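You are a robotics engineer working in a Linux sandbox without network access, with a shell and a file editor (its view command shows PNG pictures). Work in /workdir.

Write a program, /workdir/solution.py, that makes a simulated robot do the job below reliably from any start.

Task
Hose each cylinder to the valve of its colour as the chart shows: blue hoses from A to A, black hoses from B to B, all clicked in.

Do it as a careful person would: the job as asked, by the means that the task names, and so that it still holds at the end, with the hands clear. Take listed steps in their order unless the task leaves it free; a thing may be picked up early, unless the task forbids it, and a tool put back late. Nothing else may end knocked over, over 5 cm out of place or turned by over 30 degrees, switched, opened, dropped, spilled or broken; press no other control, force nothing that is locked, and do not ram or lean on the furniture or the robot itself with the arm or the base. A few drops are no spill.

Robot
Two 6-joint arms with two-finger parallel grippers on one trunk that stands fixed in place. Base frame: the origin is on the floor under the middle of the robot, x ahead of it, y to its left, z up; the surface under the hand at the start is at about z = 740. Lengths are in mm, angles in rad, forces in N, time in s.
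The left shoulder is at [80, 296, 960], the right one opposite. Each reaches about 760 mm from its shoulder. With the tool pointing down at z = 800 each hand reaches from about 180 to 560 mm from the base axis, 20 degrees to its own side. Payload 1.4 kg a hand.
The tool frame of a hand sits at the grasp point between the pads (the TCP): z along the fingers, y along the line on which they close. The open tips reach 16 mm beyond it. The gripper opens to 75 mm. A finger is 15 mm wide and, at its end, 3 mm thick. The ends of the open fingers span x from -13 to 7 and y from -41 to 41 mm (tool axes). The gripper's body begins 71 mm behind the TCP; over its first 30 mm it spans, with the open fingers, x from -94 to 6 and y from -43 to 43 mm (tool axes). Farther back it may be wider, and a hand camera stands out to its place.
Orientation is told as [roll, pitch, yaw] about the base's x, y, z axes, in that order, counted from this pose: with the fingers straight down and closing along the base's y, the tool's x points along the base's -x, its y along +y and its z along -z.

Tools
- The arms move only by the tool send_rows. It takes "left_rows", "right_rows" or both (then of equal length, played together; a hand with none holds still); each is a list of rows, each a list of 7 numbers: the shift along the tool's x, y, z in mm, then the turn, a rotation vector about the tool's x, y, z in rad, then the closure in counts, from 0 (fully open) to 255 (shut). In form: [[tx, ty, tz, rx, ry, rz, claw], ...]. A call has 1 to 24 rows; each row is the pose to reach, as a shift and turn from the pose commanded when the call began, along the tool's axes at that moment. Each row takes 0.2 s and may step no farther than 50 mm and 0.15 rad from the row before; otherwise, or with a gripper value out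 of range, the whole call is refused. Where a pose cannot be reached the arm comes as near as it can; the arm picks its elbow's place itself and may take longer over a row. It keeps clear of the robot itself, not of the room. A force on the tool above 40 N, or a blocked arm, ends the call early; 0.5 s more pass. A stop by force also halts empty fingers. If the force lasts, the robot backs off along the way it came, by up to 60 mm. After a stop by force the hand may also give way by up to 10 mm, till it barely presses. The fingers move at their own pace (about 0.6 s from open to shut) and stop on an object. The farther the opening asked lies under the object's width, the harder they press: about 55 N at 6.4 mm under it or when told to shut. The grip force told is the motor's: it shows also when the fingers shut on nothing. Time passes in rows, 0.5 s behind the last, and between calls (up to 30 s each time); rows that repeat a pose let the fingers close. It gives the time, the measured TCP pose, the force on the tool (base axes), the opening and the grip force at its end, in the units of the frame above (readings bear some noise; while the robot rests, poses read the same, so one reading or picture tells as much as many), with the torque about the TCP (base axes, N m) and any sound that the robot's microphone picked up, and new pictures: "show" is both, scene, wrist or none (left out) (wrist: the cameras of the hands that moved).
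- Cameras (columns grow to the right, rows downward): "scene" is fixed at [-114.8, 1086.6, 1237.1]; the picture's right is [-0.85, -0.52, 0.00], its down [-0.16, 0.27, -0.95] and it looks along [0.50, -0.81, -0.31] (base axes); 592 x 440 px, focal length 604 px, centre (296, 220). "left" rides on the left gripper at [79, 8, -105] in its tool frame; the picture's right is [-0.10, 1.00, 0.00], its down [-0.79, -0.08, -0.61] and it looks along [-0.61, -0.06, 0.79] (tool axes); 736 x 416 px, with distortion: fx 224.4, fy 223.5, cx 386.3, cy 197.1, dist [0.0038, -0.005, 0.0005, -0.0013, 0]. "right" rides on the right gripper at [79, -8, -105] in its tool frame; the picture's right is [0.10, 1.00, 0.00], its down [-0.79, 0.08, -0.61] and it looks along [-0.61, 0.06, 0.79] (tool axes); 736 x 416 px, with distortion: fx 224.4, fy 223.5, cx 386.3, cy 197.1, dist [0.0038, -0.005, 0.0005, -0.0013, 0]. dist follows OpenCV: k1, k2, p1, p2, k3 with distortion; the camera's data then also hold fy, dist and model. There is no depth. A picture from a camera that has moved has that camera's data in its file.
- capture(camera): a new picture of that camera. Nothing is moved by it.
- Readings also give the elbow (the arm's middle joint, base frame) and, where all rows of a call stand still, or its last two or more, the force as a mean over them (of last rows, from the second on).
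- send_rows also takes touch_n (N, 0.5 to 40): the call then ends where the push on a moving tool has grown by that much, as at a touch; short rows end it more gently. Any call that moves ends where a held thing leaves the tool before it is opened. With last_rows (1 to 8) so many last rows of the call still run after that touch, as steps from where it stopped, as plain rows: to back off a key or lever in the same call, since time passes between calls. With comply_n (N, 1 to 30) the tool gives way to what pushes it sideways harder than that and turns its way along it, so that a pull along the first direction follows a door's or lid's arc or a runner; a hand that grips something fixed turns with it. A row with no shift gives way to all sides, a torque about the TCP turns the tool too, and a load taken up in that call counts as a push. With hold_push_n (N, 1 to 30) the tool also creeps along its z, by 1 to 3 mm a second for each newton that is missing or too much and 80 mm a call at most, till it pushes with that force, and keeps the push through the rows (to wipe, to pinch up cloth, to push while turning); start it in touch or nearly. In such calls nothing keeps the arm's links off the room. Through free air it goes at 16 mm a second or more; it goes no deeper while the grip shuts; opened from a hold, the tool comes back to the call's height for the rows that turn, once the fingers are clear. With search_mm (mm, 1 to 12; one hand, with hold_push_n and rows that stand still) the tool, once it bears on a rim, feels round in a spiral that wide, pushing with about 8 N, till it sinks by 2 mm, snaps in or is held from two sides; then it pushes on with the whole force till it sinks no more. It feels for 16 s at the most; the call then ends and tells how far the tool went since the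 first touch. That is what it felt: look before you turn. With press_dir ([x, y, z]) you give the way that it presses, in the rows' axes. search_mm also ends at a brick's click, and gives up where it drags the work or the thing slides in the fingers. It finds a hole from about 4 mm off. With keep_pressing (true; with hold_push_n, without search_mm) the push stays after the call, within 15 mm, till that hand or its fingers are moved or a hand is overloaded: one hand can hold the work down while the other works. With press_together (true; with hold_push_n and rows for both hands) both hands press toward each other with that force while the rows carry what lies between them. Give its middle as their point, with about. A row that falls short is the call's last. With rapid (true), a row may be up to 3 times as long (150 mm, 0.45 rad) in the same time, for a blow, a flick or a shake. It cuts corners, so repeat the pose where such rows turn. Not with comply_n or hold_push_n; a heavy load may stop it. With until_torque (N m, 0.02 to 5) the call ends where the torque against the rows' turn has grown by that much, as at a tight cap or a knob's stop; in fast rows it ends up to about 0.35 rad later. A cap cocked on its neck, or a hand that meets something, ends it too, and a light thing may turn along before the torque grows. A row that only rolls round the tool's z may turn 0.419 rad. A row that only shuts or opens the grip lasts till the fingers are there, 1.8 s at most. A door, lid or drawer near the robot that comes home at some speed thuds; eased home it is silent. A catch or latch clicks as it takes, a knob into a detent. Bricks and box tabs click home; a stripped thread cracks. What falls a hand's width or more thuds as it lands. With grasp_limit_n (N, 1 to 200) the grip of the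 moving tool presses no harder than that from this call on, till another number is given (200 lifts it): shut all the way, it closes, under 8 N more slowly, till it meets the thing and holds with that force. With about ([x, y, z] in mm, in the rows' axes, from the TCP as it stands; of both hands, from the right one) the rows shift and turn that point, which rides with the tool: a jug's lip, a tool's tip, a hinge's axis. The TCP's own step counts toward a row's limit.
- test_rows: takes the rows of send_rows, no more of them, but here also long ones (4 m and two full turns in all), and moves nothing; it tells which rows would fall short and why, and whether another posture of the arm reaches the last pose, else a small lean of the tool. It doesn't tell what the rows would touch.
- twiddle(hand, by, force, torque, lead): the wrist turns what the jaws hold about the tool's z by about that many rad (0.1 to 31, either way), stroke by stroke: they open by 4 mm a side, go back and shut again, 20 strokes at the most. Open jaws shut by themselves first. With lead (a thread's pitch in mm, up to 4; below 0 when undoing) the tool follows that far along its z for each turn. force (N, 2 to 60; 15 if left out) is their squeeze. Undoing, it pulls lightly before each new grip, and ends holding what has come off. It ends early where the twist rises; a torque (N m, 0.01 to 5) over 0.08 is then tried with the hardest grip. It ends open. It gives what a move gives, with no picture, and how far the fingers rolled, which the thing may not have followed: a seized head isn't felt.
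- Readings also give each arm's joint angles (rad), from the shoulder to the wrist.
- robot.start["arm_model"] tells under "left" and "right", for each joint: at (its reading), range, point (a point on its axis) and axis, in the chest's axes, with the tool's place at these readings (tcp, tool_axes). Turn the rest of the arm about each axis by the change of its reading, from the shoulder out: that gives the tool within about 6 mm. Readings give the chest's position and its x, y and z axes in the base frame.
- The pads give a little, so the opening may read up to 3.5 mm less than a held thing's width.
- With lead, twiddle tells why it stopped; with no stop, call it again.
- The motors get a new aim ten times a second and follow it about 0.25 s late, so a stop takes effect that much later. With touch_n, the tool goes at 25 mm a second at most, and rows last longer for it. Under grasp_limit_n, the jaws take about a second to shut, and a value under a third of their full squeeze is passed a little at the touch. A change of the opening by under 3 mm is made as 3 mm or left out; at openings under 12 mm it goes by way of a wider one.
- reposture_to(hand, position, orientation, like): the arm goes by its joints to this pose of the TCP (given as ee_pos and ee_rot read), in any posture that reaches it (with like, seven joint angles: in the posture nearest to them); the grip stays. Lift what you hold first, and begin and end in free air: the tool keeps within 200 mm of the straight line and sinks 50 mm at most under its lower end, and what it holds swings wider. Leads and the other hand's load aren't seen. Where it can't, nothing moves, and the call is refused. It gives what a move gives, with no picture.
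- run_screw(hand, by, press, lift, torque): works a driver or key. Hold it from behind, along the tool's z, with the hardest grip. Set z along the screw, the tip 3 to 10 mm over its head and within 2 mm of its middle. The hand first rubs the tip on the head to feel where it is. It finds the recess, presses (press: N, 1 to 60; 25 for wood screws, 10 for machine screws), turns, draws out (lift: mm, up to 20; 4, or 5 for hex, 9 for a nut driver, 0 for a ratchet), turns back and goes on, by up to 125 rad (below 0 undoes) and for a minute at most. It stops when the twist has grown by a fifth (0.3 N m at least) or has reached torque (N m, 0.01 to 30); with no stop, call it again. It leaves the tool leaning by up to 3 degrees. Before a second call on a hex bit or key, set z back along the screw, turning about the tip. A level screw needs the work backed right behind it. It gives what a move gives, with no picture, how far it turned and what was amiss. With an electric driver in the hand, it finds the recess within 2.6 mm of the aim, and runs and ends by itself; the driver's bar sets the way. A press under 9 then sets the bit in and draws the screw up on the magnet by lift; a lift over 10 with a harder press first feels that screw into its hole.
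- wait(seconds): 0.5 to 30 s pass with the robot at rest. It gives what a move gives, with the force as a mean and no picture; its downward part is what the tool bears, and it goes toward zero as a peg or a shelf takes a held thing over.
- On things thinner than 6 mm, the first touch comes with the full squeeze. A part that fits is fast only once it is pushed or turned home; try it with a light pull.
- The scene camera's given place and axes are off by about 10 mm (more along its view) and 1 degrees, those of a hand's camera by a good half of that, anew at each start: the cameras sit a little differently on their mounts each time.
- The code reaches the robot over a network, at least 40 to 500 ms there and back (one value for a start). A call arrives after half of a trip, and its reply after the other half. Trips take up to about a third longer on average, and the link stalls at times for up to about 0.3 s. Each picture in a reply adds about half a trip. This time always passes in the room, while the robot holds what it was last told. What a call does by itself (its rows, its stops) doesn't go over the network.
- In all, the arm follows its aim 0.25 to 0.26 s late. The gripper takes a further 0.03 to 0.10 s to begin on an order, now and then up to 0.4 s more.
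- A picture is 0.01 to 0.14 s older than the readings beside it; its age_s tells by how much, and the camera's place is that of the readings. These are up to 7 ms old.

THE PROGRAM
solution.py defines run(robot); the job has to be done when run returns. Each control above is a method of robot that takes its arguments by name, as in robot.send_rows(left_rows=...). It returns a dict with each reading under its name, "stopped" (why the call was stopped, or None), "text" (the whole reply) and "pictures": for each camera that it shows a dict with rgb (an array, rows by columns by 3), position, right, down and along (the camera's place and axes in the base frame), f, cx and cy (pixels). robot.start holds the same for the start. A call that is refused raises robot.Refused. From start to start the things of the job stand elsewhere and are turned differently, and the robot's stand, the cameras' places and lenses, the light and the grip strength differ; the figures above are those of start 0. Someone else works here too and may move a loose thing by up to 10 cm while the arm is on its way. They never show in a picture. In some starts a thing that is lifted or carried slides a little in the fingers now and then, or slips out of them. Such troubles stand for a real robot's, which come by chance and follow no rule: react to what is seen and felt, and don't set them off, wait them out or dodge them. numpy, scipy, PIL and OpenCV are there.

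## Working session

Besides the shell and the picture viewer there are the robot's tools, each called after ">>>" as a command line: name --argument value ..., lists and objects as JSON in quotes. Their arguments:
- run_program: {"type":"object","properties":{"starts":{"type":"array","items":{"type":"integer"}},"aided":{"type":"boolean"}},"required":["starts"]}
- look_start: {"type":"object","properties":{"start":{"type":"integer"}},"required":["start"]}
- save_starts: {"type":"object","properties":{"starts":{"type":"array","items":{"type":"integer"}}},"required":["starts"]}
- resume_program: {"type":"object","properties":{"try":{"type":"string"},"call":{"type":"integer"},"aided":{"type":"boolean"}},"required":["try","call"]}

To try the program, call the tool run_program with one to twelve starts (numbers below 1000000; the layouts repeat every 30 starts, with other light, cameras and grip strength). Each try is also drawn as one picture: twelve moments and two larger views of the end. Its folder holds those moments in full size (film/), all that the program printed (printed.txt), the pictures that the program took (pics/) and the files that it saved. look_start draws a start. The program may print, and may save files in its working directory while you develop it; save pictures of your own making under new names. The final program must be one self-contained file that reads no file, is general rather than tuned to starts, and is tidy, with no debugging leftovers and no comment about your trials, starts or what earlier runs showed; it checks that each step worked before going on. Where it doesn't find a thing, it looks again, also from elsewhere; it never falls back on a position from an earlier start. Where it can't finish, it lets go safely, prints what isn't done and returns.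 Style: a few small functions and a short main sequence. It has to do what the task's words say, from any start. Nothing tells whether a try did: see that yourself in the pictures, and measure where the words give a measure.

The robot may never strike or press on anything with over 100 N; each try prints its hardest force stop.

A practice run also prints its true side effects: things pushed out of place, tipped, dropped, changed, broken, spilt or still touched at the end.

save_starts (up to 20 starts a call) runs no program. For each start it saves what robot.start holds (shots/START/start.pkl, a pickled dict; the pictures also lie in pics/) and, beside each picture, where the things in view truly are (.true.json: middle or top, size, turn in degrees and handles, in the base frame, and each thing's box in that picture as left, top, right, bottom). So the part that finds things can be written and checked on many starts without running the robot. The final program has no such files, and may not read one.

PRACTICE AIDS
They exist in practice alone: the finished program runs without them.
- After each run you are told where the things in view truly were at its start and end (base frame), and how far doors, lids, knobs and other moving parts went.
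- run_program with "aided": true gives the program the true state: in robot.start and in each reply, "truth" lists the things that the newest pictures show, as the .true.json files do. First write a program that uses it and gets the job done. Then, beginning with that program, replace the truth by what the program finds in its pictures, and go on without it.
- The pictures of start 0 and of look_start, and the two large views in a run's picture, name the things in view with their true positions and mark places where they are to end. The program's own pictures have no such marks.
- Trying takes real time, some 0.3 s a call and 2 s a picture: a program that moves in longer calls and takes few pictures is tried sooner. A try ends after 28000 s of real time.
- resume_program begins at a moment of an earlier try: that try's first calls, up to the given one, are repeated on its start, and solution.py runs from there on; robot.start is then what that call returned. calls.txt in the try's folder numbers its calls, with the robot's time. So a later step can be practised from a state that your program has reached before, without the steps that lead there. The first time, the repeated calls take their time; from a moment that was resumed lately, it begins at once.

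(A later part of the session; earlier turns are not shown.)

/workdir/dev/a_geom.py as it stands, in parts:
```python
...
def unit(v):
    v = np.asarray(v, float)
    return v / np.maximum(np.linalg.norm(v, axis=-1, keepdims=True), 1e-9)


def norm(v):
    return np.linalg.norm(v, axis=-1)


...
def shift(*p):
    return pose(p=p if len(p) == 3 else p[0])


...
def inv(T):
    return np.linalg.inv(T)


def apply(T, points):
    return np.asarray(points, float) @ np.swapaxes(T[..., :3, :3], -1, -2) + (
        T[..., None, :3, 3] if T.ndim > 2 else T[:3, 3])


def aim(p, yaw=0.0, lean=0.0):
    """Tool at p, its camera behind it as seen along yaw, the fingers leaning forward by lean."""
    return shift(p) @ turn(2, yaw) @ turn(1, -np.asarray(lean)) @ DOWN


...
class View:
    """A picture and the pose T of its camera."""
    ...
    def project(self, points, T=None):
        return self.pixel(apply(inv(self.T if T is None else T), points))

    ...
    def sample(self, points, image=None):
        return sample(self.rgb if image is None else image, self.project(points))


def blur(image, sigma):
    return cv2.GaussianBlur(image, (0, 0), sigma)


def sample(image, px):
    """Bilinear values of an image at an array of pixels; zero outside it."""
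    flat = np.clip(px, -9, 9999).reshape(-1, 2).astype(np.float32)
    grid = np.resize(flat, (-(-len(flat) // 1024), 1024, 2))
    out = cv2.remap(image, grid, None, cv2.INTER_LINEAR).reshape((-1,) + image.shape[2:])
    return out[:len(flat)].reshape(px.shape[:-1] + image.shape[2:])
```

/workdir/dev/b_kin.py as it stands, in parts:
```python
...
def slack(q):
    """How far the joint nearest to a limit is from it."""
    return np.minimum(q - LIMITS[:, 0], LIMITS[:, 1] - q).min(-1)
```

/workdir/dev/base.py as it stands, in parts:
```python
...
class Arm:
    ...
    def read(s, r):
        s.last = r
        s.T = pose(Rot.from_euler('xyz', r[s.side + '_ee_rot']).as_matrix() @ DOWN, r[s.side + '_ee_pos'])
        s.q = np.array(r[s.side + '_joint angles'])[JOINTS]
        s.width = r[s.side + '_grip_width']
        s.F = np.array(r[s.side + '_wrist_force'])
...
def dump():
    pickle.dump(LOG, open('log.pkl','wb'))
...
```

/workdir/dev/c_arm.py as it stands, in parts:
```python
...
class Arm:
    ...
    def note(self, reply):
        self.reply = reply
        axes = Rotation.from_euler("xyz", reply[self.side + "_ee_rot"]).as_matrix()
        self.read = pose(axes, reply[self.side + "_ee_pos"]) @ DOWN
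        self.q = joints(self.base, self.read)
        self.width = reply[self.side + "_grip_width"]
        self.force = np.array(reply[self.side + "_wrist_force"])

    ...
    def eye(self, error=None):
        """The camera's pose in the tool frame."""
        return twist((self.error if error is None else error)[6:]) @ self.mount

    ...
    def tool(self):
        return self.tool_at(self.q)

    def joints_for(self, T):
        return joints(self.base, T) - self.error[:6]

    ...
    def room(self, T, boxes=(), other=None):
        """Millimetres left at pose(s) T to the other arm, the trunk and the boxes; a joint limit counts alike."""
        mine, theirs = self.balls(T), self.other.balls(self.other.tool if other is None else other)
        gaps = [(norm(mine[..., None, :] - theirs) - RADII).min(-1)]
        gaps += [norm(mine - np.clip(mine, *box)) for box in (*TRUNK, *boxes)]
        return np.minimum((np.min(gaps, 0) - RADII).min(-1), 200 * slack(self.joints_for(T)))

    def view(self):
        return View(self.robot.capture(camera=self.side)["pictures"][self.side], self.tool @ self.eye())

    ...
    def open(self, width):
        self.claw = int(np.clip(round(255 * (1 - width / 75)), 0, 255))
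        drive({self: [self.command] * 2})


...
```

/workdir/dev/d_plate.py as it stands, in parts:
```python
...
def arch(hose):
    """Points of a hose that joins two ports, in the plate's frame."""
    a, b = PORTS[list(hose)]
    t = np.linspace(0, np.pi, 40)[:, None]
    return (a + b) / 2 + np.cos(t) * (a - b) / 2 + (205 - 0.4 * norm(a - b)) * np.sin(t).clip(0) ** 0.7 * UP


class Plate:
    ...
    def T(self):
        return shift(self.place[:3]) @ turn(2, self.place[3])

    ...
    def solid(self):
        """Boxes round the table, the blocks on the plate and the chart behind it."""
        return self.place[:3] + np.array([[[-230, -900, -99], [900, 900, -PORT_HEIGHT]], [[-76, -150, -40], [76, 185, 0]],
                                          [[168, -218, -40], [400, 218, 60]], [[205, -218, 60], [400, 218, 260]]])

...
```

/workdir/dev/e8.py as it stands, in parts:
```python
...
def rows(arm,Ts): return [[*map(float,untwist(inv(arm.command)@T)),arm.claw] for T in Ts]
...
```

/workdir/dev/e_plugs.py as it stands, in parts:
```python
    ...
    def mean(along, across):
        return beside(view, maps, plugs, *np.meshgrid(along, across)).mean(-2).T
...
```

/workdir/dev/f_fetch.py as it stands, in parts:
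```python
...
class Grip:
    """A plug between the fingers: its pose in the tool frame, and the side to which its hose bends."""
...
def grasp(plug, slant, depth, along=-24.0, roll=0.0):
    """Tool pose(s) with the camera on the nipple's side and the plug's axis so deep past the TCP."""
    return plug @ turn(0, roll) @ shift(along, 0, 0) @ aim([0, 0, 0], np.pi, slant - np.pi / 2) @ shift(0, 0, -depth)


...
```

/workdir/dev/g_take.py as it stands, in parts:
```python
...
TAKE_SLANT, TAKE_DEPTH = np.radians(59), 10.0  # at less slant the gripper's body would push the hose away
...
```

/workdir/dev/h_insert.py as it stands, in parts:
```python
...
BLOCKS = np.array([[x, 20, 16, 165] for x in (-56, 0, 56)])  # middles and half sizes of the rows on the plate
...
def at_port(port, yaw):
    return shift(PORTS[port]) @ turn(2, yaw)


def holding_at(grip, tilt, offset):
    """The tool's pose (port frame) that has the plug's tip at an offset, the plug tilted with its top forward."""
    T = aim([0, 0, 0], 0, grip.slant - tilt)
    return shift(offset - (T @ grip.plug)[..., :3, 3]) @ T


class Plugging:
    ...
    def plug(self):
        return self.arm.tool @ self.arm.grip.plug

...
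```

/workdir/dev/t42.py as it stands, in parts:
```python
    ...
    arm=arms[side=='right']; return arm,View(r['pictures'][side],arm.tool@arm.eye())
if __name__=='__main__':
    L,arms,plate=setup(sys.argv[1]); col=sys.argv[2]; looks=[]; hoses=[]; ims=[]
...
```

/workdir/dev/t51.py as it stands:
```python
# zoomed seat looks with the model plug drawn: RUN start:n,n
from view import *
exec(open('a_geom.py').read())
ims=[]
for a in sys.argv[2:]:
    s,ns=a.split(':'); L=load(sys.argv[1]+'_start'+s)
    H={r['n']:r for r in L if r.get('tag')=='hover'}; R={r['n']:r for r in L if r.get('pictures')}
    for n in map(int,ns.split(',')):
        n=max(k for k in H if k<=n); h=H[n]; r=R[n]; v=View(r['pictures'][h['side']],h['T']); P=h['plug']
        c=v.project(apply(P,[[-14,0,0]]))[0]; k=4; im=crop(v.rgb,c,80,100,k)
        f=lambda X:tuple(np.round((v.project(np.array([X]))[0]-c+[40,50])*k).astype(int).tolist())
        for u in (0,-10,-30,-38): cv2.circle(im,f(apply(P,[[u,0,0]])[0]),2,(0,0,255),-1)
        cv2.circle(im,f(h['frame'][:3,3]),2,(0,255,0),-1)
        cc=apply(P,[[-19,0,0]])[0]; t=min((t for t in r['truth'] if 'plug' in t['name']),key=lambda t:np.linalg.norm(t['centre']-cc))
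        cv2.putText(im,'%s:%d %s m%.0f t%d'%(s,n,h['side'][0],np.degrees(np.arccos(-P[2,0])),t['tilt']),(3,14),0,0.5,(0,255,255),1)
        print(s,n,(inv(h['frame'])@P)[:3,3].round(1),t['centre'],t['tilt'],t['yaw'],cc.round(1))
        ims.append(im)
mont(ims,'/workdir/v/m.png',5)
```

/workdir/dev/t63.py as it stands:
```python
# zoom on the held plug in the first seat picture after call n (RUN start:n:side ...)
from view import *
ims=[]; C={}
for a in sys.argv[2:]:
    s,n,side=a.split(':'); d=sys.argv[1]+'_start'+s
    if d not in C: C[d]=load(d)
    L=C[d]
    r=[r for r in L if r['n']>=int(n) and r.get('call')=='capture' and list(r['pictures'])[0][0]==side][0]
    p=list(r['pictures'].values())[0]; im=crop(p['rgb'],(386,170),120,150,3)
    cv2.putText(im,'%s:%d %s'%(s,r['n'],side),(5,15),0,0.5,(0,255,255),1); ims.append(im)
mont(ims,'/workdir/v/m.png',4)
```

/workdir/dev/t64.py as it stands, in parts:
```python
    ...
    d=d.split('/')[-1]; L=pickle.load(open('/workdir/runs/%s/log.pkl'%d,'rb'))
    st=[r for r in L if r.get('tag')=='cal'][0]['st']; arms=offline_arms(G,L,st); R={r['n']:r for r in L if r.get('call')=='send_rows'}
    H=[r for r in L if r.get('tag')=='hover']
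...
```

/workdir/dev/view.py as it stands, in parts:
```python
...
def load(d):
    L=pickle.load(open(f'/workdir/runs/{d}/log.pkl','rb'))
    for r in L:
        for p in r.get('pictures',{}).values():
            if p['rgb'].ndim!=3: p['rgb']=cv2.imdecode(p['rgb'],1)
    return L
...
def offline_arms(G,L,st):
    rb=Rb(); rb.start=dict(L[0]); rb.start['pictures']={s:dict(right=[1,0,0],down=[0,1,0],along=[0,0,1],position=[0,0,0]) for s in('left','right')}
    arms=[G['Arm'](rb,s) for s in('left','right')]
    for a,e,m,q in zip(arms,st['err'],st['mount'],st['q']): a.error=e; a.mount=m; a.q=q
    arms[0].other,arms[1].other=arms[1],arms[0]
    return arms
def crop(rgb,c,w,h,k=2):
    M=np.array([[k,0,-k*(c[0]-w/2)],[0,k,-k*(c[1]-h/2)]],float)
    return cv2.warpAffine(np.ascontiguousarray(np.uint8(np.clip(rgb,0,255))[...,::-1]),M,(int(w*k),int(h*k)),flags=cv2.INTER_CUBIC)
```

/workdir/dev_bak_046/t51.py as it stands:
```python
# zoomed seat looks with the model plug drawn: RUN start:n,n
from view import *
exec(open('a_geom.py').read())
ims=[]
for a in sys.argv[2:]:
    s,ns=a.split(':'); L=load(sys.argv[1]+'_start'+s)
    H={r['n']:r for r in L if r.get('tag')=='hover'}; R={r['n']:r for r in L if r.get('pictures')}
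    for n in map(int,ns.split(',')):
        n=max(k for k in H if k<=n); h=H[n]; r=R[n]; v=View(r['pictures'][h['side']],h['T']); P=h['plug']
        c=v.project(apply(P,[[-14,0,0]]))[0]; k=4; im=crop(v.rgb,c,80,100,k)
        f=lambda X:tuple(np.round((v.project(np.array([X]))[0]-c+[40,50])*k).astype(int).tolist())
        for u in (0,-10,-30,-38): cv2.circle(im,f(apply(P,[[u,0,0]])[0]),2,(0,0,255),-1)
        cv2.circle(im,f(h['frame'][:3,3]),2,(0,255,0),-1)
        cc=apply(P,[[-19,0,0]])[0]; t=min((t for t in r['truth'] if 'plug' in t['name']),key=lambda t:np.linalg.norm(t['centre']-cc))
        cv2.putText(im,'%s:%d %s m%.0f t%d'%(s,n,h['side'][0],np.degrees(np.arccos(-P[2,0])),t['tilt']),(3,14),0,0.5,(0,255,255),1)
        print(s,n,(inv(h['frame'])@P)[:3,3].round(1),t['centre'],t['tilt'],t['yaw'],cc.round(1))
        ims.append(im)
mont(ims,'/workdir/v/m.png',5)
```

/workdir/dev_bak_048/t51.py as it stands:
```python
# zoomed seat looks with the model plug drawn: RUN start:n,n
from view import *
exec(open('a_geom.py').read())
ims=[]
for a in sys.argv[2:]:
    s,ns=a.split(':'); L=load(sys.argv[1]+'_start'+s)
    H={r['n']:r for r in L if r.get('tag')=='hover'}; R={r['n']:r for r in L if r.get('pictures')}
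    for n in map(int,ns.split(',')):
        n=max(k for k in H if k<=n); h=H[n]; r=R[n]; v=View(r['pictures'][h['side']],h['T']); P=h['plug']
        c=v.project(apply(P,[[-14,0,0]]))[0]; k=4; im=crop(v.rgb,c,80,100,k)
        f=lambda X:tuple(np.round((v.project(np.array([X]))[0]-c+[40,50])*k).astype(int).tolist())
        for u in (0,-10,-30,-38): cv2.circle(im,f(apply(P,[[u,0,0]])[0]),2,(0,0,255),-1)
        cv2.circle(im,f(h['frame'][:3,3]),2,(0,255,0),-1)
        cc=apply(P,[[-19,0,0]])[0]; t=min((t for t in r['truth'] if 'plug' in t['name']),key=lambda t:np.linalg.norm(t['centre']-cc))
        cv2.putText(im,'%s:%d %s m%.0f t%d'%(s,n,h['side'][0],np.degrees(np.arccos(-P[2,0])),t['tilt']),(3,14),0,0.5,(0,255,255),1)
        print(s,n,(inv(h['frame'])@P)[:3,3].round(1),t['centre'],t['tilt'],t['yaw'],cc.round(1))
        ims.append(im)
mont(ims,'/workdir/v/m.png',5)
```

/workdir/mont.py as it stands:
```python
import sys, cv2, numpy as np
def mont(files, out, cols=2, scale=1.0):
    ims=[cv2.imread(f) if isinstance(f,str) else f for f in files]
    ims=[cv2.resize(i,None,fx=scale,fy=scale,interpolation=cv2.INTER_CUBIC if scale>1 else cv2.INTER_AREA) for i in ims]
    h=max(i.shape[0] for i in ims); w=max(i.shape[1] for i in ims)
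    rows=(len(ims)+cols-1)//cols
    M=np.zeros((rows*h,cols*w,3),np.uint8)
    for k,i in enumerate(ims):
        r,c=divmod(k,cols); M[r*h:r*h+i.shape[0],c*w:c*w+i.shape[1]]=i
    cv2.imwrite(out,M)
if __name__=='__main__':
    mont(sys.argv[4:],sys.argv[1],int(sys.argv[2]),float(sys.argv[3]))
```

```bash
cd /workdir/dev; python3 t51.py 049 96:188,200 74:420,436 95:418,1030 81:664 92:600 109:90,110 | tail -12
```

```text
96 187 [ 4.4  3.1 -7.2] [456.0, 25.0, 795.0] 22 -177.0 [460.    9.9 787.8]
96 199 [ 0.9  0.  -7.6] [457.0, 20.0, 796.0] 20 -177.0 [461.2  -0.3 785.2]
74 419 [10.4 -4.6 -0.1] [389.0, 25.0, 796.0] 18 -161.0 [385.7  31.8 793.9]
74 435 [-6.4  0.9 -0.4] [398.0, 40.0, 796.0] 19 -160.0 [393.6  48.8 793.2]
95 418 [ 7.  -1.4  0.3] [498.0, 127.0, 796.0] 20 9.0 [487.  133.1 793.7]
95 1030 [  5.1   0.2 -11.7] [457.0, 132.0, 792.0] 46 -149.0 [438.6 135.7 782.4]
81 663 [3.6 3.8 0.9] [555.0, 105.0, 788.0] 4 -170.0 [575.8 158.3 795.5]
92 597 [-2.1 -0.7 -0.3] [456.0, -138.0, 796.0] 20 -175.0 [ 453.  -132.3  792. ]
109 90 [ 5.9 -0.7 -0.1] [555.0, 29.0, 796.0] 20 176.0 [554.2  34.1 794.9]
109 110 [ 0.6 -0.2 -0.7] [500.0, -135.0, 796.0] 18 179.0 [ 496.5 -137.2  792.4]
```

View /workdir/v/m.png

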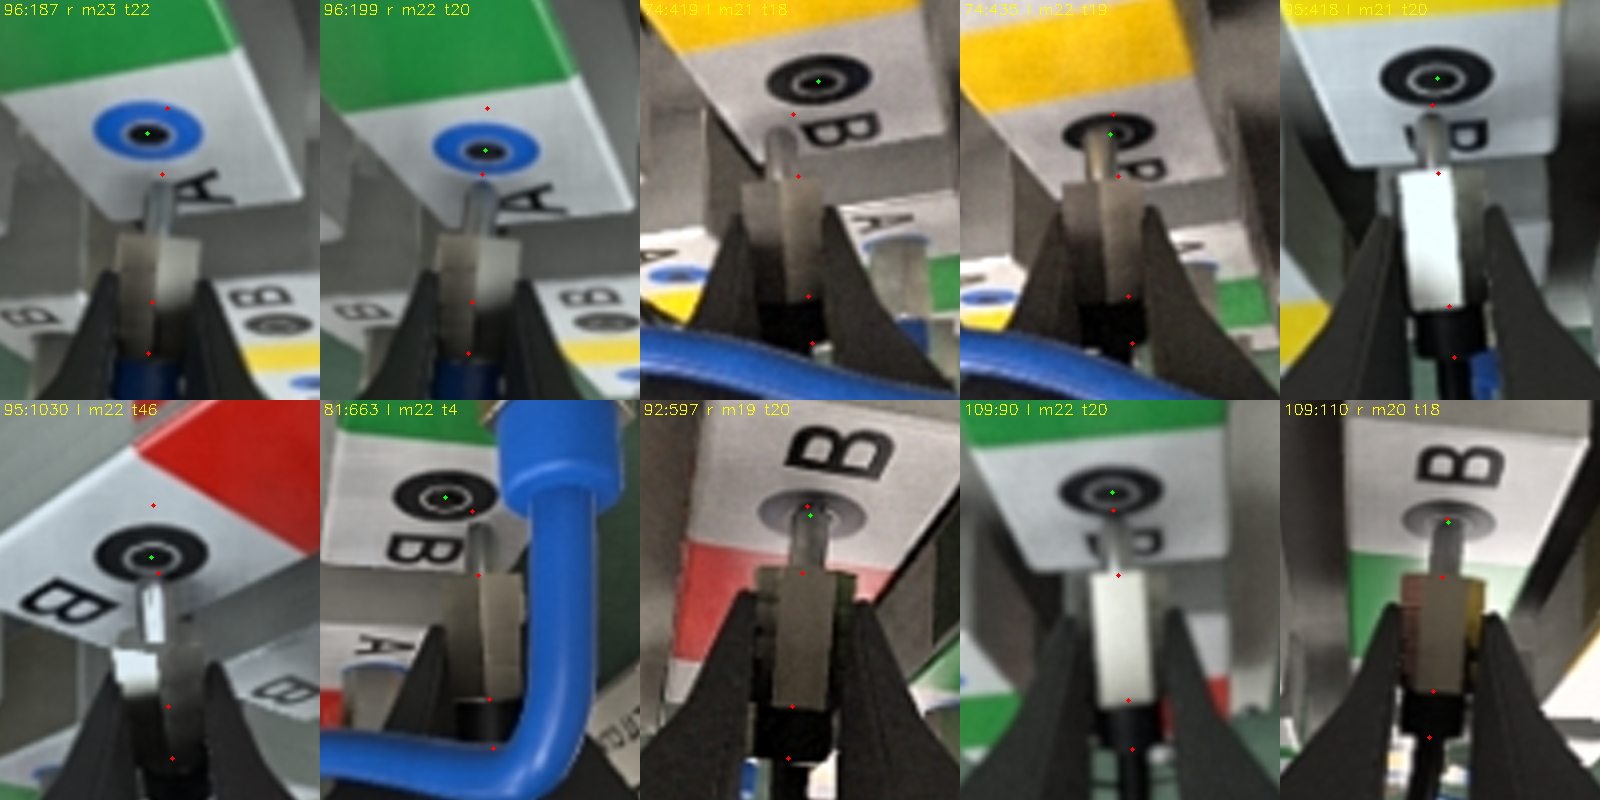

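```bash
cd /workdir/dev; ls /workdir/runs | awk -F_ '{print $1}' | uniq -c | tail -8; df -h /workdir | tail -1; cat > t66.py <<'E'
# dataset of seats: per seat a list of looks (crop of the picture, camera T, frame, plug, command, q)
from view import *
import re
exec(open('a_geom.py').read())
out=[]
for run in sys.argv[2:]:
  for d in sorted(glob.glob('/workdir/runs/%s_*'%run)):
    d=d.split('/')[-1]; L=pickle.load(open(f'/workdir/runs/{d}/log.pkl','rb'))
    R={r['n']:r for r in L if 'call' in r}; H=[r for r in L if r.get('tag')=='hover']
    notes=[(int(m.group(1)),m.group(2)) for m in (re.match(r'\[(\d+) \d+s\] (.*)',l) for l in open(f'/workdir/runs/{d}/notes.txt')) if m]
    lo=0; hose=None; k=0
    for i,(n,b) in enumerate(notes):
        w=b.split()
        if w[0]=='STEP': hose=eval(re.search(r'\(.*?\)',b).group())
        if w[0]!='drag': continue
        hs=[h for h in H if lo<h['n']<=n and h['side']==w[1]]; lo=n
        nxt=[x.split() for m,x in notes[i+1:] if x.split()[0] in('drag','pulse') and x.split()[1]==w[1] or x.split()[0]=='STEP']
        pulses=[]
        for x in nxt:
            if x[0]!='pulse': break
            pulses.append(x)
        over=[r for r in L if r.get('tag')=='over' and r['n']<=n][-1]
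        looks=[]
        for h in hs:
            r=R[h['n']]; p=dict(r['pictures'][w[1]]); rgb=cv2.imdecode(p['rgb'],1); p['rgb']=cv2.imencode('.png',rgb[:300,250:520])[1]; p['cx']-=250
            looks.append(dict(n=h['n'],pic=p,T=h['T'],frame=h['frame'],plug=h['plug'],width=R[h['n']-1][w[1]+'_grip_width'],force=R[h['n']-1][w[1]+'_wrist_force'],
              truth=[t for t in r.get('truth',[]) if 'plug' in t['name']]))
        out.append(dict(run=d,n=n,hose=hose,side=w[1],looks=looks,sink=float(w[-1]),note=b,pulses=[' '.join(x) for x in pulses],ok=any(x[-1]=='True' for x in pulses),over=over['st'],over_n=over['n']))
pickle.dump(out,open('/workdir/v/'+sys.argv[1],'wb')); print(len(out))
E
python3 t66.py seats.pkl 049 048; ls -la /workdir/v/seats.pkl
```

```text
      4 042
     12 043
      1 044
      1 045
     12 046
      8 047
      1 048
     12 049
/dev/vda        252G   12G   70G  15% /
214
-rw-r--r-- 1 agent agent 224696427 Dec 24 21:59 /workdir/v/seats.pkl
```

```bash
cd /workdir/dev; cat > t67.py <<'E'
from view import *
exec(open('a_geom.py').read())
S=pickle.load(open('/workdir/v/seats.pkl','rb'))
def V(l):
    p=dict(l['pic']); p['rgb']=cv2.imdecode(p['rgb'],1); return View(p,l['T'])
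def strip(view,plug):
    u,v=np.meshgrid(np.arange(-52,14.1,0.25),np.arange(-12,12.1,0.25),indexing='ij')
    side=unit(np.cross(plug[:3,0],plug[:3,3]-view.T[:3,3]))
    return view.sample(plug[:3,3]+u[...,None]*plug[:3,0]+v[...,None]*side)
def edges(s):
    s=np.log(blur(s,1.0)+25)
    return [np.tanh(norm(np.gradient(s,axis=a))/0.1) for a in (0,1)]
if __name__=='__main__':
    ims=[]
    for sel in (lambda s,l:l['width']<12.3 and s['hose'][0]%2==0,lambda s,l:l['width']<12.3 and s['hose'][0]%2,lambda s,l:l['width']>13 and s['hose'][0]%2==0,lambda s,l:l['width']>13 and s['hose'][0]%2):
        E=[edges(strip(V(l),l['plug'])) for s in S if s['ok'] for l in s['looks'][:3] if sel(s,l)]
        print(len(E)); E=np.mean(E,0)
        for e in E: ims.append(cv2.resize(np.uint8(np.dstack([e[::-1]]*3)*255),None,fx=2,fy=2))
    mont(ims,'/workdir/v/m.png',8)
    print(np.histogram([s['looks'][0]['width'] for s in S],np.arange(11,15.6,0.25))[0])
E
python3 t67.py
```

```text
20
21
150
136
[ 0  0  8 50 15  2  0  4 13 53 68  1  0  0  0  0  0  0]
```

View /workdir/v/m.png

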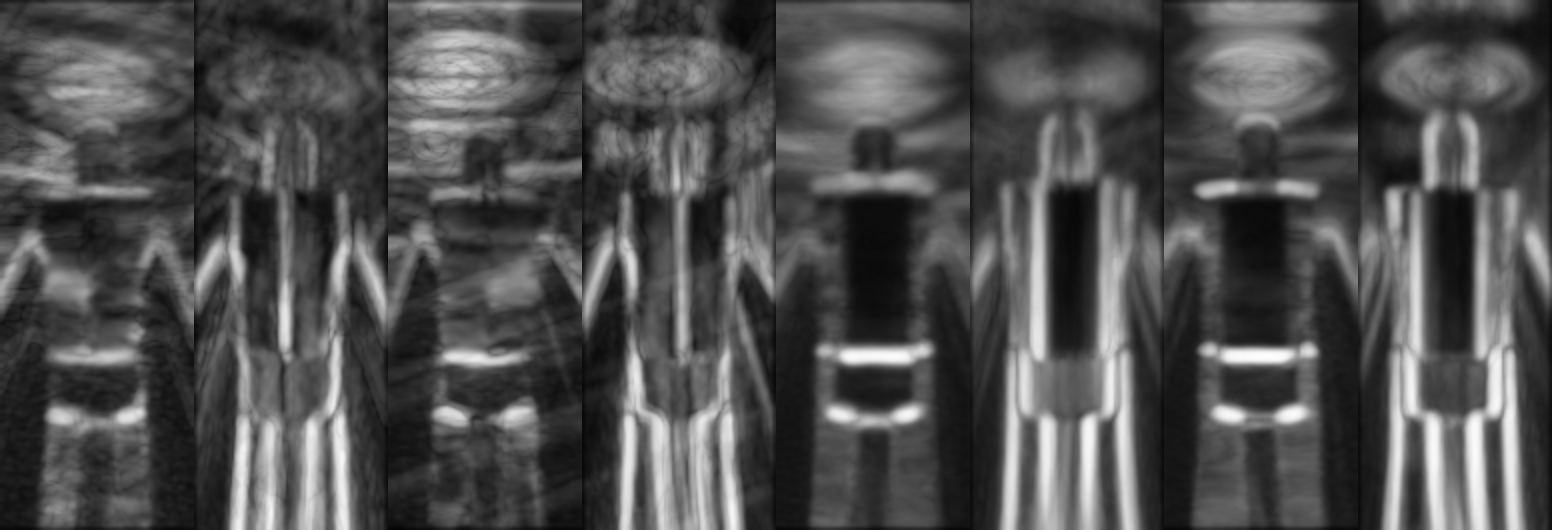

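```bash
cd /workdir/dev; cat > t68.py <<'E'
from t67 import *
def outline_scores(view, plug, width):
    """How well the held plug's edges fit the picture, for shifts of up to 12 mm along it and 4 mm across it."""
    u, v = np.mgrid[-52:13.1:0.25, -12:12.1:0.25]
    side = unit(np.cross(plug[:3, 0], plug[:3, 3] - view.T[:3, 3]))
    strip = np.log(blur(view.sample(plug[:3, 3] + u[..., None] * plug[:3, 0] + v[..., None] * side), 1.0) + 25)
    u, v, score = u[48:-48, 16:-16], abs(v[48:-48, 16:-16]), 0
    crosswise = [(-1.25, -1.25, 0, 1.5), (-9.5, -9.5, 3, 7), (-30.5, -30.5, 0, 5), (-38, -38, 3, 5.5)]
    rim, ridge = (7.5, 4) if width > 12.6 else (6.75, 0)
    lengthwise = [(-8.5, -2, 2.25, 2.25), (-16, -10, rim, rim), (-29, -22, ridge, ridge), (-13,-10,ridge,ridge), (-37, -31, 5.5, 5.5)]
    for axis, lines in enumerate((crosswise, lengthwise)):
        edges = np.tanh(norm(np.gradient(strip, axis=axis)) / 0.1)
        template = sum((a <= u) & (u <= b) & (c <= v) & (v <= d) for a, b, c, d in lines).astype(np.float32)
        score += W[axis]*cv2.matchTemplate(edges - blur(edges, 6), template / template.sum(), cv2.TM_CCORR)
    return score, side
W=[1,1]
def best(score):
    a,b=np.unravel_index(score.argmax(),score.shape); far=score.copy(); far[max(0,a-8):a+9,max(0,b-5):b+6]=-1
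    return a/4-12,b/4-4,score.max(),far.max()
if __name__=='__main__':
    res=[]
    for s in S:
        g0=s['over']['grip'][s['side']=='right']; rows=[]; tot=0
        # nominal plug in the camera frame: the first look's, for all looks
        C=inv(s['looks'][0]['T'])@s['looks'][0]['plug']
        for l in s['looks']:
            v=V(l); sc,side=outline_scores(v,l['T']@C,l['width']); tot=0.6*tot+sc
            a,b,m,f=best(tot); P=shift(b*side)@l['T']@C@shift(a,0,0)
            rows.append([*best(sc),a,b,m,f,*(inv(l['frame'])@P)[:3,3],*(inv(l['frame'])@l['plug'])[:3,3],*(inv(l['frame'])@l['T'])[:3,3]])
        res.append(np.array(rows))
    pickle.dump([({k:v for k,v in s.items() if k!='looks'},r,s['looks'][0]['width']) for s,r in zip(S,res)],open('/workdir/v/seatfit.pkl','wb'))
    bad=0
    for s,r in zip(S,res):
        dev=abs(r[:,:2]-np.median(r[:,:2],0)); acc=abs(r[:,4:6]-np.median(r[:,4:6],0))
        if acc.max()>1.1: print(s['run'],s['n'],s['side'][0],s['ok'],round(s['looks'][0]['width'],1),r[:,0],r[:,1],r[:,2].round(2).min())
    A=np.concatenate([r[:,:2]-np.median(r[:,:2],0) for r in res]); print('single: robust sd',1.48*np.median(abs(A),0),A.std(0),(abs(A)>1.1).mean(0))
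    print('score',np.percentile(np.concatenate([r[:,2] for r in res]),[1,5,50]),'margin',np.percentile(np.concatenate([r[:,2]-r[:,3] for r in res]),[1,5,50]))
E
time python3 t68.py | cut -c1-250
```

```text
049_start102 1113 l False 13.2 [0.5  0.5  0.25 0.5  0.25 0.5  0.5  0.25] [0.5  2.   2.75 0.5  2.75 2.   1.25 3.  ] 0.25
049_start102 1127 r False 13.2 [-2.75 -0.25 -0.25 -0.25  7.5  -4.25] [-0.25 -0.25 -0.25 -0.25  0.25 -0.25] 0.28
049_start68 626 l False 11.8 [-10.     5.25 -10.25  -5.5   -5.5   -6.    -6.  ] [ 0.5  -4.    0.5   0.75  0.75  0.5   0.75] 0.18
049_start68 636 l False 11.8 [ 11.25 -10.     5.  ] [-2.   -3.   -0.75] 0.26
049_start74 831 l False 13.3 [-0.75 -0.75 -6.   -0.75  4.    2.75  3.75] [1.25 1.   1.25 4.   4.   3.75 3.75] 0.2
049_start74 841 r False 12.0 [-11.   -11.   -11.25  -9.5 ] [-0.25 -0.25 -0.5  -0.25] 0.5
049_start74 860 l False 13.3 [10.  -4.5 -7.5  1. ] [ 0.25 -4.   -4.    1.5 ] 0.19
049_start74 877 l False 11.8 [ 8.25 -8.   11.5 ] [-1.5   0.75  2.75] 0.22
049_start74 955 l False 13.3 [-0.25 -0.5  -0.5   3.25 -0.25 -5.75  2.75 -0.25  1.75] [4.   0.5  0.75 4.   4.   4.   2.75 4.   0.75] 0.22
049_start74 973 l False 13.3 [-0.5  -5.5  -5.25  7.5  -5.5   0.    3.  ] [4.   2.5  2.5  2.5  1.25 3.   2.75] 0.2
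049_start74 993 l False 13.3 [ -0.75  -5.75  -5.75  -5.75 -11.25   2.5   -0.5   -1.  ] [0.25 3.25 2.5  1.25 3.75 3.5  2.5  1.  ] 0.21
049_start74 1003 r False 12.0 [-10.   -11.25 -11.25 -11.25] [-0.25 -0.25 -0.5  -0.25] 0.55
049_start74 1039 l False 11.7 [ 1. -9. -9.] [-3.5   3.25  3.  ] 0.19
049_start74 1120 l False 13.3 [ 2.5  -0.75 -0.75 -0.75 -0.75 -0.25 -0.5  -0.75 -6.25 -1.  ] [3.5  3.5  3.5  3.5  3.5  0.5  0.75 4.   1.   4.  ] 0.21
049_start74 1140 l False 13.3 [-0.5  -0.5  -0.25 -0.75 -0.75 -0.75 -1.   -6.75] [0.75 4.   0.75 4.   1.   0.75 1.   1.25] 0.22
049_start74 1176 l False 13.3 [-0.5  -5.75 -5.75 -5.75 -6.25 -5.5 ] [1.   3.25 3.25 3.25 3.25 1.25] 0.19
049_start81 609 l False 12.8 [-0.5   5.75  7.5   0.75  0.75] [-1.25 -2.    1.25  1.25  0.  ] 0.21
049_start81 709 l False 11.9 [ 7.25 -0.5   6.5  -0.75  7.5   9.5   7.75  7.    7.5   7.5   7.5 ] [0.   2.75 0.   2.75 0.   0.   0.   0.   0.25 0.   0.  ] 0.26
049_start81 735 l False 11.9 [ 0.5   0.5   0.5  -7.25 -7.25  0.5   1.75 10.75 10.75 10.75 11.  ] [ 0.    0.   -0.5   2.75  2.75 -0.25 -0.25  0.25  0.    0.    0.  ] 0.23
049_start81 755 l False 11.9 [ 5.75 -7.75  3.25 -0.25 -0.5   8.5   8.5   8.5 ] [ 0.25 -0.25 -0.25 -0.25 -0.25  0.    0.    0.  ] 0.25
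049_start81 771 l False 11.9 [ 2.    0.5  12.    3.    3.    2.75] [-0.25 -0.25  0.25  0.5   0.5   0.5 ] 0.29
049_start81 1012 l False 11.7 [11.  -4.   0.5] [ 2.   0.5 -3.5] 0.2
049_start81 1039 l False 11.7 [ 0.   -8.5  -8.75] [1.25 0.75 0.5 ] 0.22
049_start81 1049 l False 11.7 [-1.25 -9.   -1.25] [-1.75 -0.75  1.75] 0.2
049_start81 1059 l False 11.7 [ 0.   -8.75 -8.5 ] [1.25 0.25 0.75] 0.21
049_start95 738 r True 12.9 [ 0.25 -0.25  0.  ] [1.75 0.   0.  ] 0.36
049_start95 1035 l False 11.9 [-1.5   1.75  2.    2.   -1.5 ] [0.75 0.5  0.5  0.75 0.75] 0.3
049_start95 1101 l False 11.9 [  1.   -11.75 -11.25 -11.   -11.   -11.   -11.  ] [1.5 1.  1.  1.  1.  1.  1. ] 0.26
049_start96 747 r False 11.8 [ 0.5  -1.25 -1.25 -1.25 -1.25] [-0.5 -0.5 -0.5 -0.5 -0.5] 0.38
049_start96 854 r False 11.8 [ 0.75 -0.75 -0.5  -0.5  -0.5  -0.25 -0.25 -0.5  -0.5  -0.25] [-0.5  -0.5  -0.5  -0.25 -0.75 -0.5  -0.5  -0.75 -0.75 -0.5 ] 0.49
single: robust sd [0. 0.] [1.52 0.49] [0.054 0.03 ]
score [0.208 0.257 0.519] margin [0.005 0.02  0.213]
real	0m16.103s
user	0m16.040s
sys	0m0.162s
```

```bash
cd /workdir/dev; python3 t63.py 049 102:1100:l 68:616:l 74:822:l 74:945:l 81:600:l 81:690:l 81:1005:l 95:1025:l 102:650:l 92:660:l 105:585:l 68:560:l; python3 - <<'E'
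import pickle,numpy as np
np.set_printoptions(precision=1,suppress=True,linewidth=200)
D=pickle.load(open('/workdir/v/seatfit.pkl','rb'))
rows=[]
for s,r,w in D:
    if s['ok'] and len(r)>3:
        rows.append([*r[-1,8:11],np.median(r[1:3,10]),*r[-1,11:14],np.median(r[1:3,13]),s['sink'],s['side']=='left',r[-1,14],r[-1,16]])
R=np.array(rows); print(len(R)); print(R.mean(0)); print(R.std(0))
for nm,c in(('new',0),('old',4)):
    A=np.c_[R[:,c+3],np.ones(len(R))]; k=np.linalg.lstsq(A,R[:,c],rcond=None)[0]; e=R[:,c]-A@k; print(nm,k.round(2).tolist(),e.std(),np.percentile(e,[2,10,50,90,98]),'y',np.percentile(R[:,c+1],[2,10,50,90,98]),'drop',np.percentile(R[:,c+3]-R[:,c+2],[2,10,50,90,98]))
print('sink',np.percentile(R[:,8],[2,10,50,90,98]))
E
```

```text
112
[  -0.8    0.1   -1.    -0.5   -0.7    0.1   -0.8   -0.3    5.4    0.5 -128.9   64.8]
[2.9 0.8 1.3 1.  3.1 0.6 1.9 1.7 1.3 0.5 7.2 4.2]
new [-2.38, -2.02] 1.607299749288505 [-4.  -2.   0.3  1.2  2.7] y [-1.2 -0.7 -0.   0.9  2.4] drop [-1.5 -0.2  0.5  1.2  1.9]
old [-0.1, -0.72] 3.077410228095907 [-7.2 -3.4  0.2  3.2  4.7] y [-0.8 -0.4 -0.1  0.5  2.4] drop [-1.3 -0.2  0.6  1.3  1.8]
sink [3.1 4.  5.  7.3 8.2]
```

View /workdir/v/m.png

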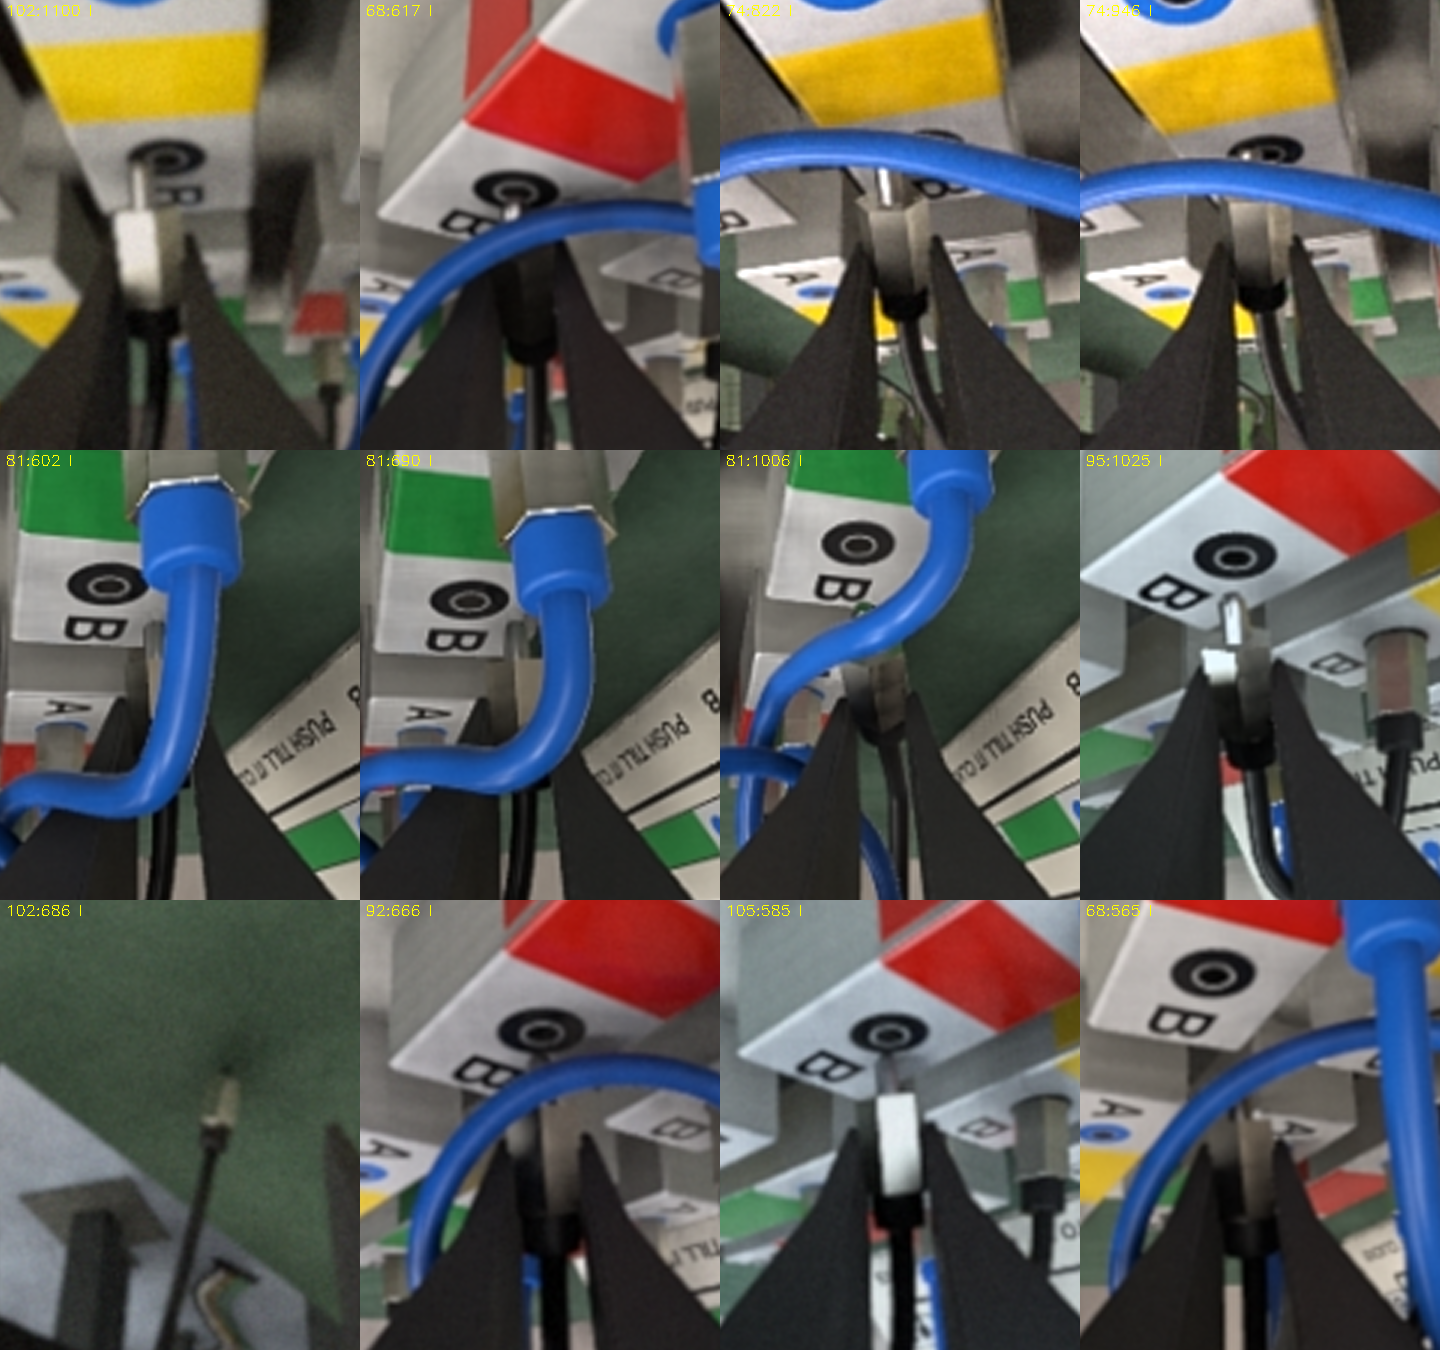

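```bash
cd /workdir/dev; cat > t69.py <<'E'
from view import *
G={'dbg':dbg,'keep':keep}
for f in 'a_geom b_kin c_arm d_plate e_plugs f_fetch g_take h_insert'.split(): exec(open(f+'.py').read(),G)
globals().update(G)
L=pickle.load(open('/workdir/runs/049_start109/log.pkl','rb')); st=[r for r in L if r.get('tag')=='cal'][0]['st']; arms=offline_arms(G,L,st); del L
for a in arms: a.error=a.error*0
plate=Plate(arms)
HOSES=[(0,10),(1,11),(4,2),(5,3),(8,6),(9,7)]
if __name__=='__main__':
  print(arms[0].base)
  for xy in ((400,0),(450,25),(500,125),(500,-75)):
    plate.place=np.array([*xy,778,0.]); print(xy)
    sw=np.arange(-50,181,10); print('      ',' '.join('%4d'%s for s in sw))
    for side,ports in((0,(1,5,9)),(1,(2,6,10))):
        arm=arms[side]
        for port in ports:
            yaw=arm.sign*(np.radians(sw)-np.pi/2); grip=Grip(arm, inv(grasp(np.eye(4), TAKE_SLANT, TAKE_DEPTH)), 0)
            P=np.stack([plate.T@at_port(port,yaw)@holding_at(grip,t,[0,0,z]) for t,z in((0,-10),(0.37,0))],1)
            far=aim([250,-arm.sign*900,960]); r=arm.room(P,plate.solid[2:],far).min(1); s=slack(arm.joints_for(P)).min(1)*200
            cam=apply(inv(plate.T)@P[:,0],[[90,0,-116]]); ob=(abs(cam[...,:2]-BLOCKS[:,:2])<BLOCKS[:,2:]+16).all(-1).any(-1)
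            print('p%-2d   '%port,' '.join(('%3d%s'%(max(-99,min(x,99)),'B' if o else 'j' if abs(x-y)<.01 else ' ')) for x,y,o in zip(r,s,ob)))
E
python3 t69.py; grep -h '\] plate ' /workdir/runs/04[369]_start*/notes.txt | awk '{print int($4=="["?$5:substr($4,2)), $0}' | sed -E 's/.*plate \[ *//' | awk '{printf "%d,%d,%.2f ", $1,$2,$4}'
```

```text
[ 59.8 299.9 960.3]
(400, 0)
        -50  -40  -30  -20  -10    0   10   20   30   40   50   60   70   80   90  100  110  120  130  140  150  160  170  180
p1     -66B -26B  25B  88j  99j  99   81   60   41   25   15   11   11   16   22   24   30   40   32j -20j -61j -94j -99B -99B
p5     -76j -38j  10B  55   79   99   99   98   87B  70   56   48   44   45   51   62   79   95   78j  16j -33B -72B -99B -99B
p9     -99j -88j -16    0   21   50   65   79   86B  85B  86B  88B  89   88   89   89   89   88B  86B  51B  -5B -90B -99B -99B
p2     -41B   7B  66B  99j  99j  99   86   62   43   28   19   15   16   21   22   24   30   40   12j -36j -75j -99j -99B -99B
p6     -55j -10j  39B  58   85   99   99   99   90B  73   60   52   49   50   57   69   83   95   54j  -4j -50B -99B -99B -99B
p10    -99j -70j -17    1   26   54   69   83   86B  85B  86B  88B  89   89   89   89   89   88B  86B  28B -71B -99B -99B -99B
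(450, 25)
        -50  -40  -30  -20  -10    0   10   20   30   40   50   60   70   80   90  100  110  120  130  140  150  160  170  180
p1     -87B -52B  -7B  48j  99j  99j  99   95   80   64   50   40   36   37   44   55   72   89   89j  26j -26j -66j -98B -99B
p5     -99j -65j -16B  38j  76   99   99   99   99B  99   93   88   82   80   84   94   99   99j  99j  63j   3B -44B -99B -99B
p9     -99j -99j -75j   0   19   46   61   75   86B  85B  86B  88B  89   89   89   89   89   88B  86B  85B  24B -75B -99B -99B
p2     -44B   7B  67B  99j  99j  99j  99   99   86   70   58   50   47   49   56   68   78   89   38j -16j -96j -99j -99B -99B
p6     -99j -58j  39B  59   86   99   99   99   99B  99   99   96   91   91   96   99   99j  99j  75j -17j -99B -99B -99B -99B
p10    -99j -99j -99j   1   27   54   69   83   86B  85B  86B  88B  89   89   89   89   89   88B  74B -89B -99B -99B -99B -99B
(500, 125)
        -50  -40  -30  -20  -10    0   10   20   30   40   50   60   70   80   90  100  110  120  130  140  150  160  170  180
p1     -99B -99B -74B -35j  13j  75j  99j  99j  99   99   89   77   69   65   67   74   87   99   99j  99j  66j   6j -41B -78B
p5     -99j -99j -99B -34j  15j  77j  99j  99j  99B  99   99   99   99   99   99   99   99   99   99j  99j  94B  29B -23B -99B
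p9     -99j -99j -99j -99j -38j  40   54   68   82B  85B  86B  88B  89   89   89   89   89   88B  86B  85B  78B  35B -91B -99B
p2     -99B -99B -23B  89j  99j  99j  99   99   99   99   99   99   95   95   99   99   70j -42j -99j -99j -99j -99j -99B -99B
p6     -99j -99j -99B -99j -45j  50j  99j  99j  99B  99   99   99   99   99j  79j -18j -76j -99j -99j -99j -99B -99B -99B -99B
p10    -99j -99j -99j -99j -99j -99j -94j -56j -29B  -2B  22B   7B -26j -51j -87j -99j -99j -99B -99B -99B -99B -99B -99B -99B
(500, -75)
        -50  -40  -30  -20  -10    0   10   20   30   40   50   60   70   80   90  100  110  120  130  140  150  160  170  180
p1     -99B -55B  53B  99j  99j  99j  99   99   99   99   99   91   86   86   92   99   99j  99j  70j -24j -99j -99j -99B -99B
p5     -99j -99j -90B  58   84   99   99   99   99B  99   99   99   99   99   99   99   99j  99j  77j -90j -99B -99B -99B -99B
p9     -99j -99j -99j -99j -69j  19j  67   81   86B  85B  86B  88B  89   89   89   89   75j -29B -93B -99B -99B -99B -99B -99B
p2     -99B -61B -18B  36j  99j  99j  99j  99   99   97   90   82   76   75   79   89   99   99j  99j  61j   2j -45j -99B -99B
p6     -99j -99j -71B  28j  75   99   99   99   99B  99   99   99   99   99   99   99   99   99j  99j  94j  29B -70B -99B -99B
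p10    -99j -99j -99j -99j  19   44   60   74   86B  85B  86B  88B  89   89   89   89   89   88B  86B  85B -53B -99B -99B -99B
397,-19,0.02 488,76,0.00 459,16,-0.02 390,69,-0.02 498,-17,0.01 386,-13,0.03 489,130,0.01 395,-21,0.01 493,-17,0.02 498,-22,0.00 511,104,-0.05 485,-71,0.00 489,130,0.01 493,-18,0.02 498,-23,0.00 485,-72,0.00 391,68,-0.02 387,-13,0.03 395,-21,0.01 512,103,-0.05 397,-18,0.02 487,76,0.00 459,17,-0.02 498,-18,0.01 489,130,0.01 493,-18,0.02 498,-23,0.00 484,-72,0.00 390,69,-0.01 386,-12,0.03 395,-21,0.01 512,103,-0.05 397,-19,0.02 487,76,-0.00 460,16,-0.02 498,-18,0.01 
```

```bash
cd /workdir/dev; python3 - <<'E'
import json,glob
o=[]
for s in range(30):
    f=glob.glob('/workdir/shots/%d/pics/*scene*.true.json'%s)
    if not f: o.append('%d:?'%s); continue
    t=json.load(open(f[0])); t=t if isinstance(t,list) else list(t.values())[-1]
    if s==0: print([x['name'] for x in t])
    p=[x for x in t if 'plate' in x['name'] or 'board' in x['name']]
    o.append('%d:%s'%(s,[int(v) for v in p[0]['centre'][:2]] if p else None))
print(' '.join(o))
E
cat > t70.py <<'E'
# pictures with the model arches drawn: RUN start:n,n
from view import *
import re
G={'dbg':dbg,'keep':keep}
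for f in 'a_geom b_kin c_arm d_plate'.split(): exec(open(f+'.py').read(),G)
globals().update(G); ims=[]
for a in sys.argv[2:]:
    s,ns=a.split(':'); L=load(sys.argv[1]+'_start'+s); R={r['n']:r for r in L if r.get('pictures')}
    for n in map(int,ns.split(',')):
        n=max(k for k in R if k<=n); st=[r for r in L if 'st' in r and r['n']<=n][-1]['st']; arms=offline_arms(G,L,st); plate=Plate(arms); plate.place=st['place']
        side=list(R[n]['pictures'])[0]; arm=arms[side=='right']; arm.note([x for x in L if x['n']<n and x.get('call') in('send_rows','wait')][-1])
        v=View(R[n]['pictures'][side],arm.tool@arm.eye()); c=v.project(apply(plate.T,[[0,0,70]]))[0]; k=2; w,h=400,300; im=crop(v.rgb,c,w,h,k)
        for hose in st['hoses']:
            for q in v.project(apply(plate.T,arch(hose)*[1,1,1.16])): cv2.circle(im,tuple(np.int32((q-c+[w/2,h/2])*k).tolist()),2,(0,255,255) if hose[0]%2 else (255,0,255),-1)
        cv2.putText(im,'%s:%d %s'%(s,n,side),(5,15),0,0.5,(0,255,255),1); ims.append(im)
mont(ims,'/workdir/v/m.png',2)
E
grep -c . /workdir/runs/049_start109/calls.txt; tail -12 /workdir/runs/049_start109/calls.txt | cut -c1-60 | grep capt; tail -12 /workdir/runs/049_start99/calls.txt | cut -c1-60 | grep capt
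```

```text
['blue air hose', 'blue hose plug', 'blue hose plug', 'blue air hose', 'blue hose plug', 'blue hose plug', 'blue air hose', 'blue hose plug', 'blue hose plug', 'black air hose', 'black hose plug', 'black hose plug', 'black air hose', 'black hose plug', 'black hose plug', 'black air hose']
0:None 1:None 2:None 3:None 4:None 5:None 6:None 7:None 8:None 9:None 10:None 11:None 12:None 13:None 14:None 15:None 16:None 17:None 18:None 19:None 20:None 21:None 22:None 23:None 24:None 25:None 26:None 27:None 28:None 29:None
760
756 1110.1 s capture
759 1119.1 s capture
718 1049.8 s capture
721 1058.5 s capture
```

```bash
cd /workdir/dev; python3 - <<'E'
import json,glob
o=[]
for s in range(30):
    f=glob.glob('/workdir/shots/%d/pics/*scene*.true.json'%s)
    t=json.load(open(f[0])); t=t if isinstance(t,list) else list(t.values())[-1]
    if s==0: print(sorted(set(x['name'] for x in t)))
    p=[x for x in t if 'valve' in x['name'] or 'cylinder' in x['name']]
    import numpy as np
    P=[x['centre'] for x in t if 'port' in x['name']]
    if P: o.append('%d:%s'%(s,np.mean(P,0)[:2].round().astype(int).tolist()))
print(' '.join(o))
E
python3 t70.py 049 109:756,759 99:718,721
```

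```text
['black air hose', 'black hose plug', 'blue air hose', 'blue hose plug']
```

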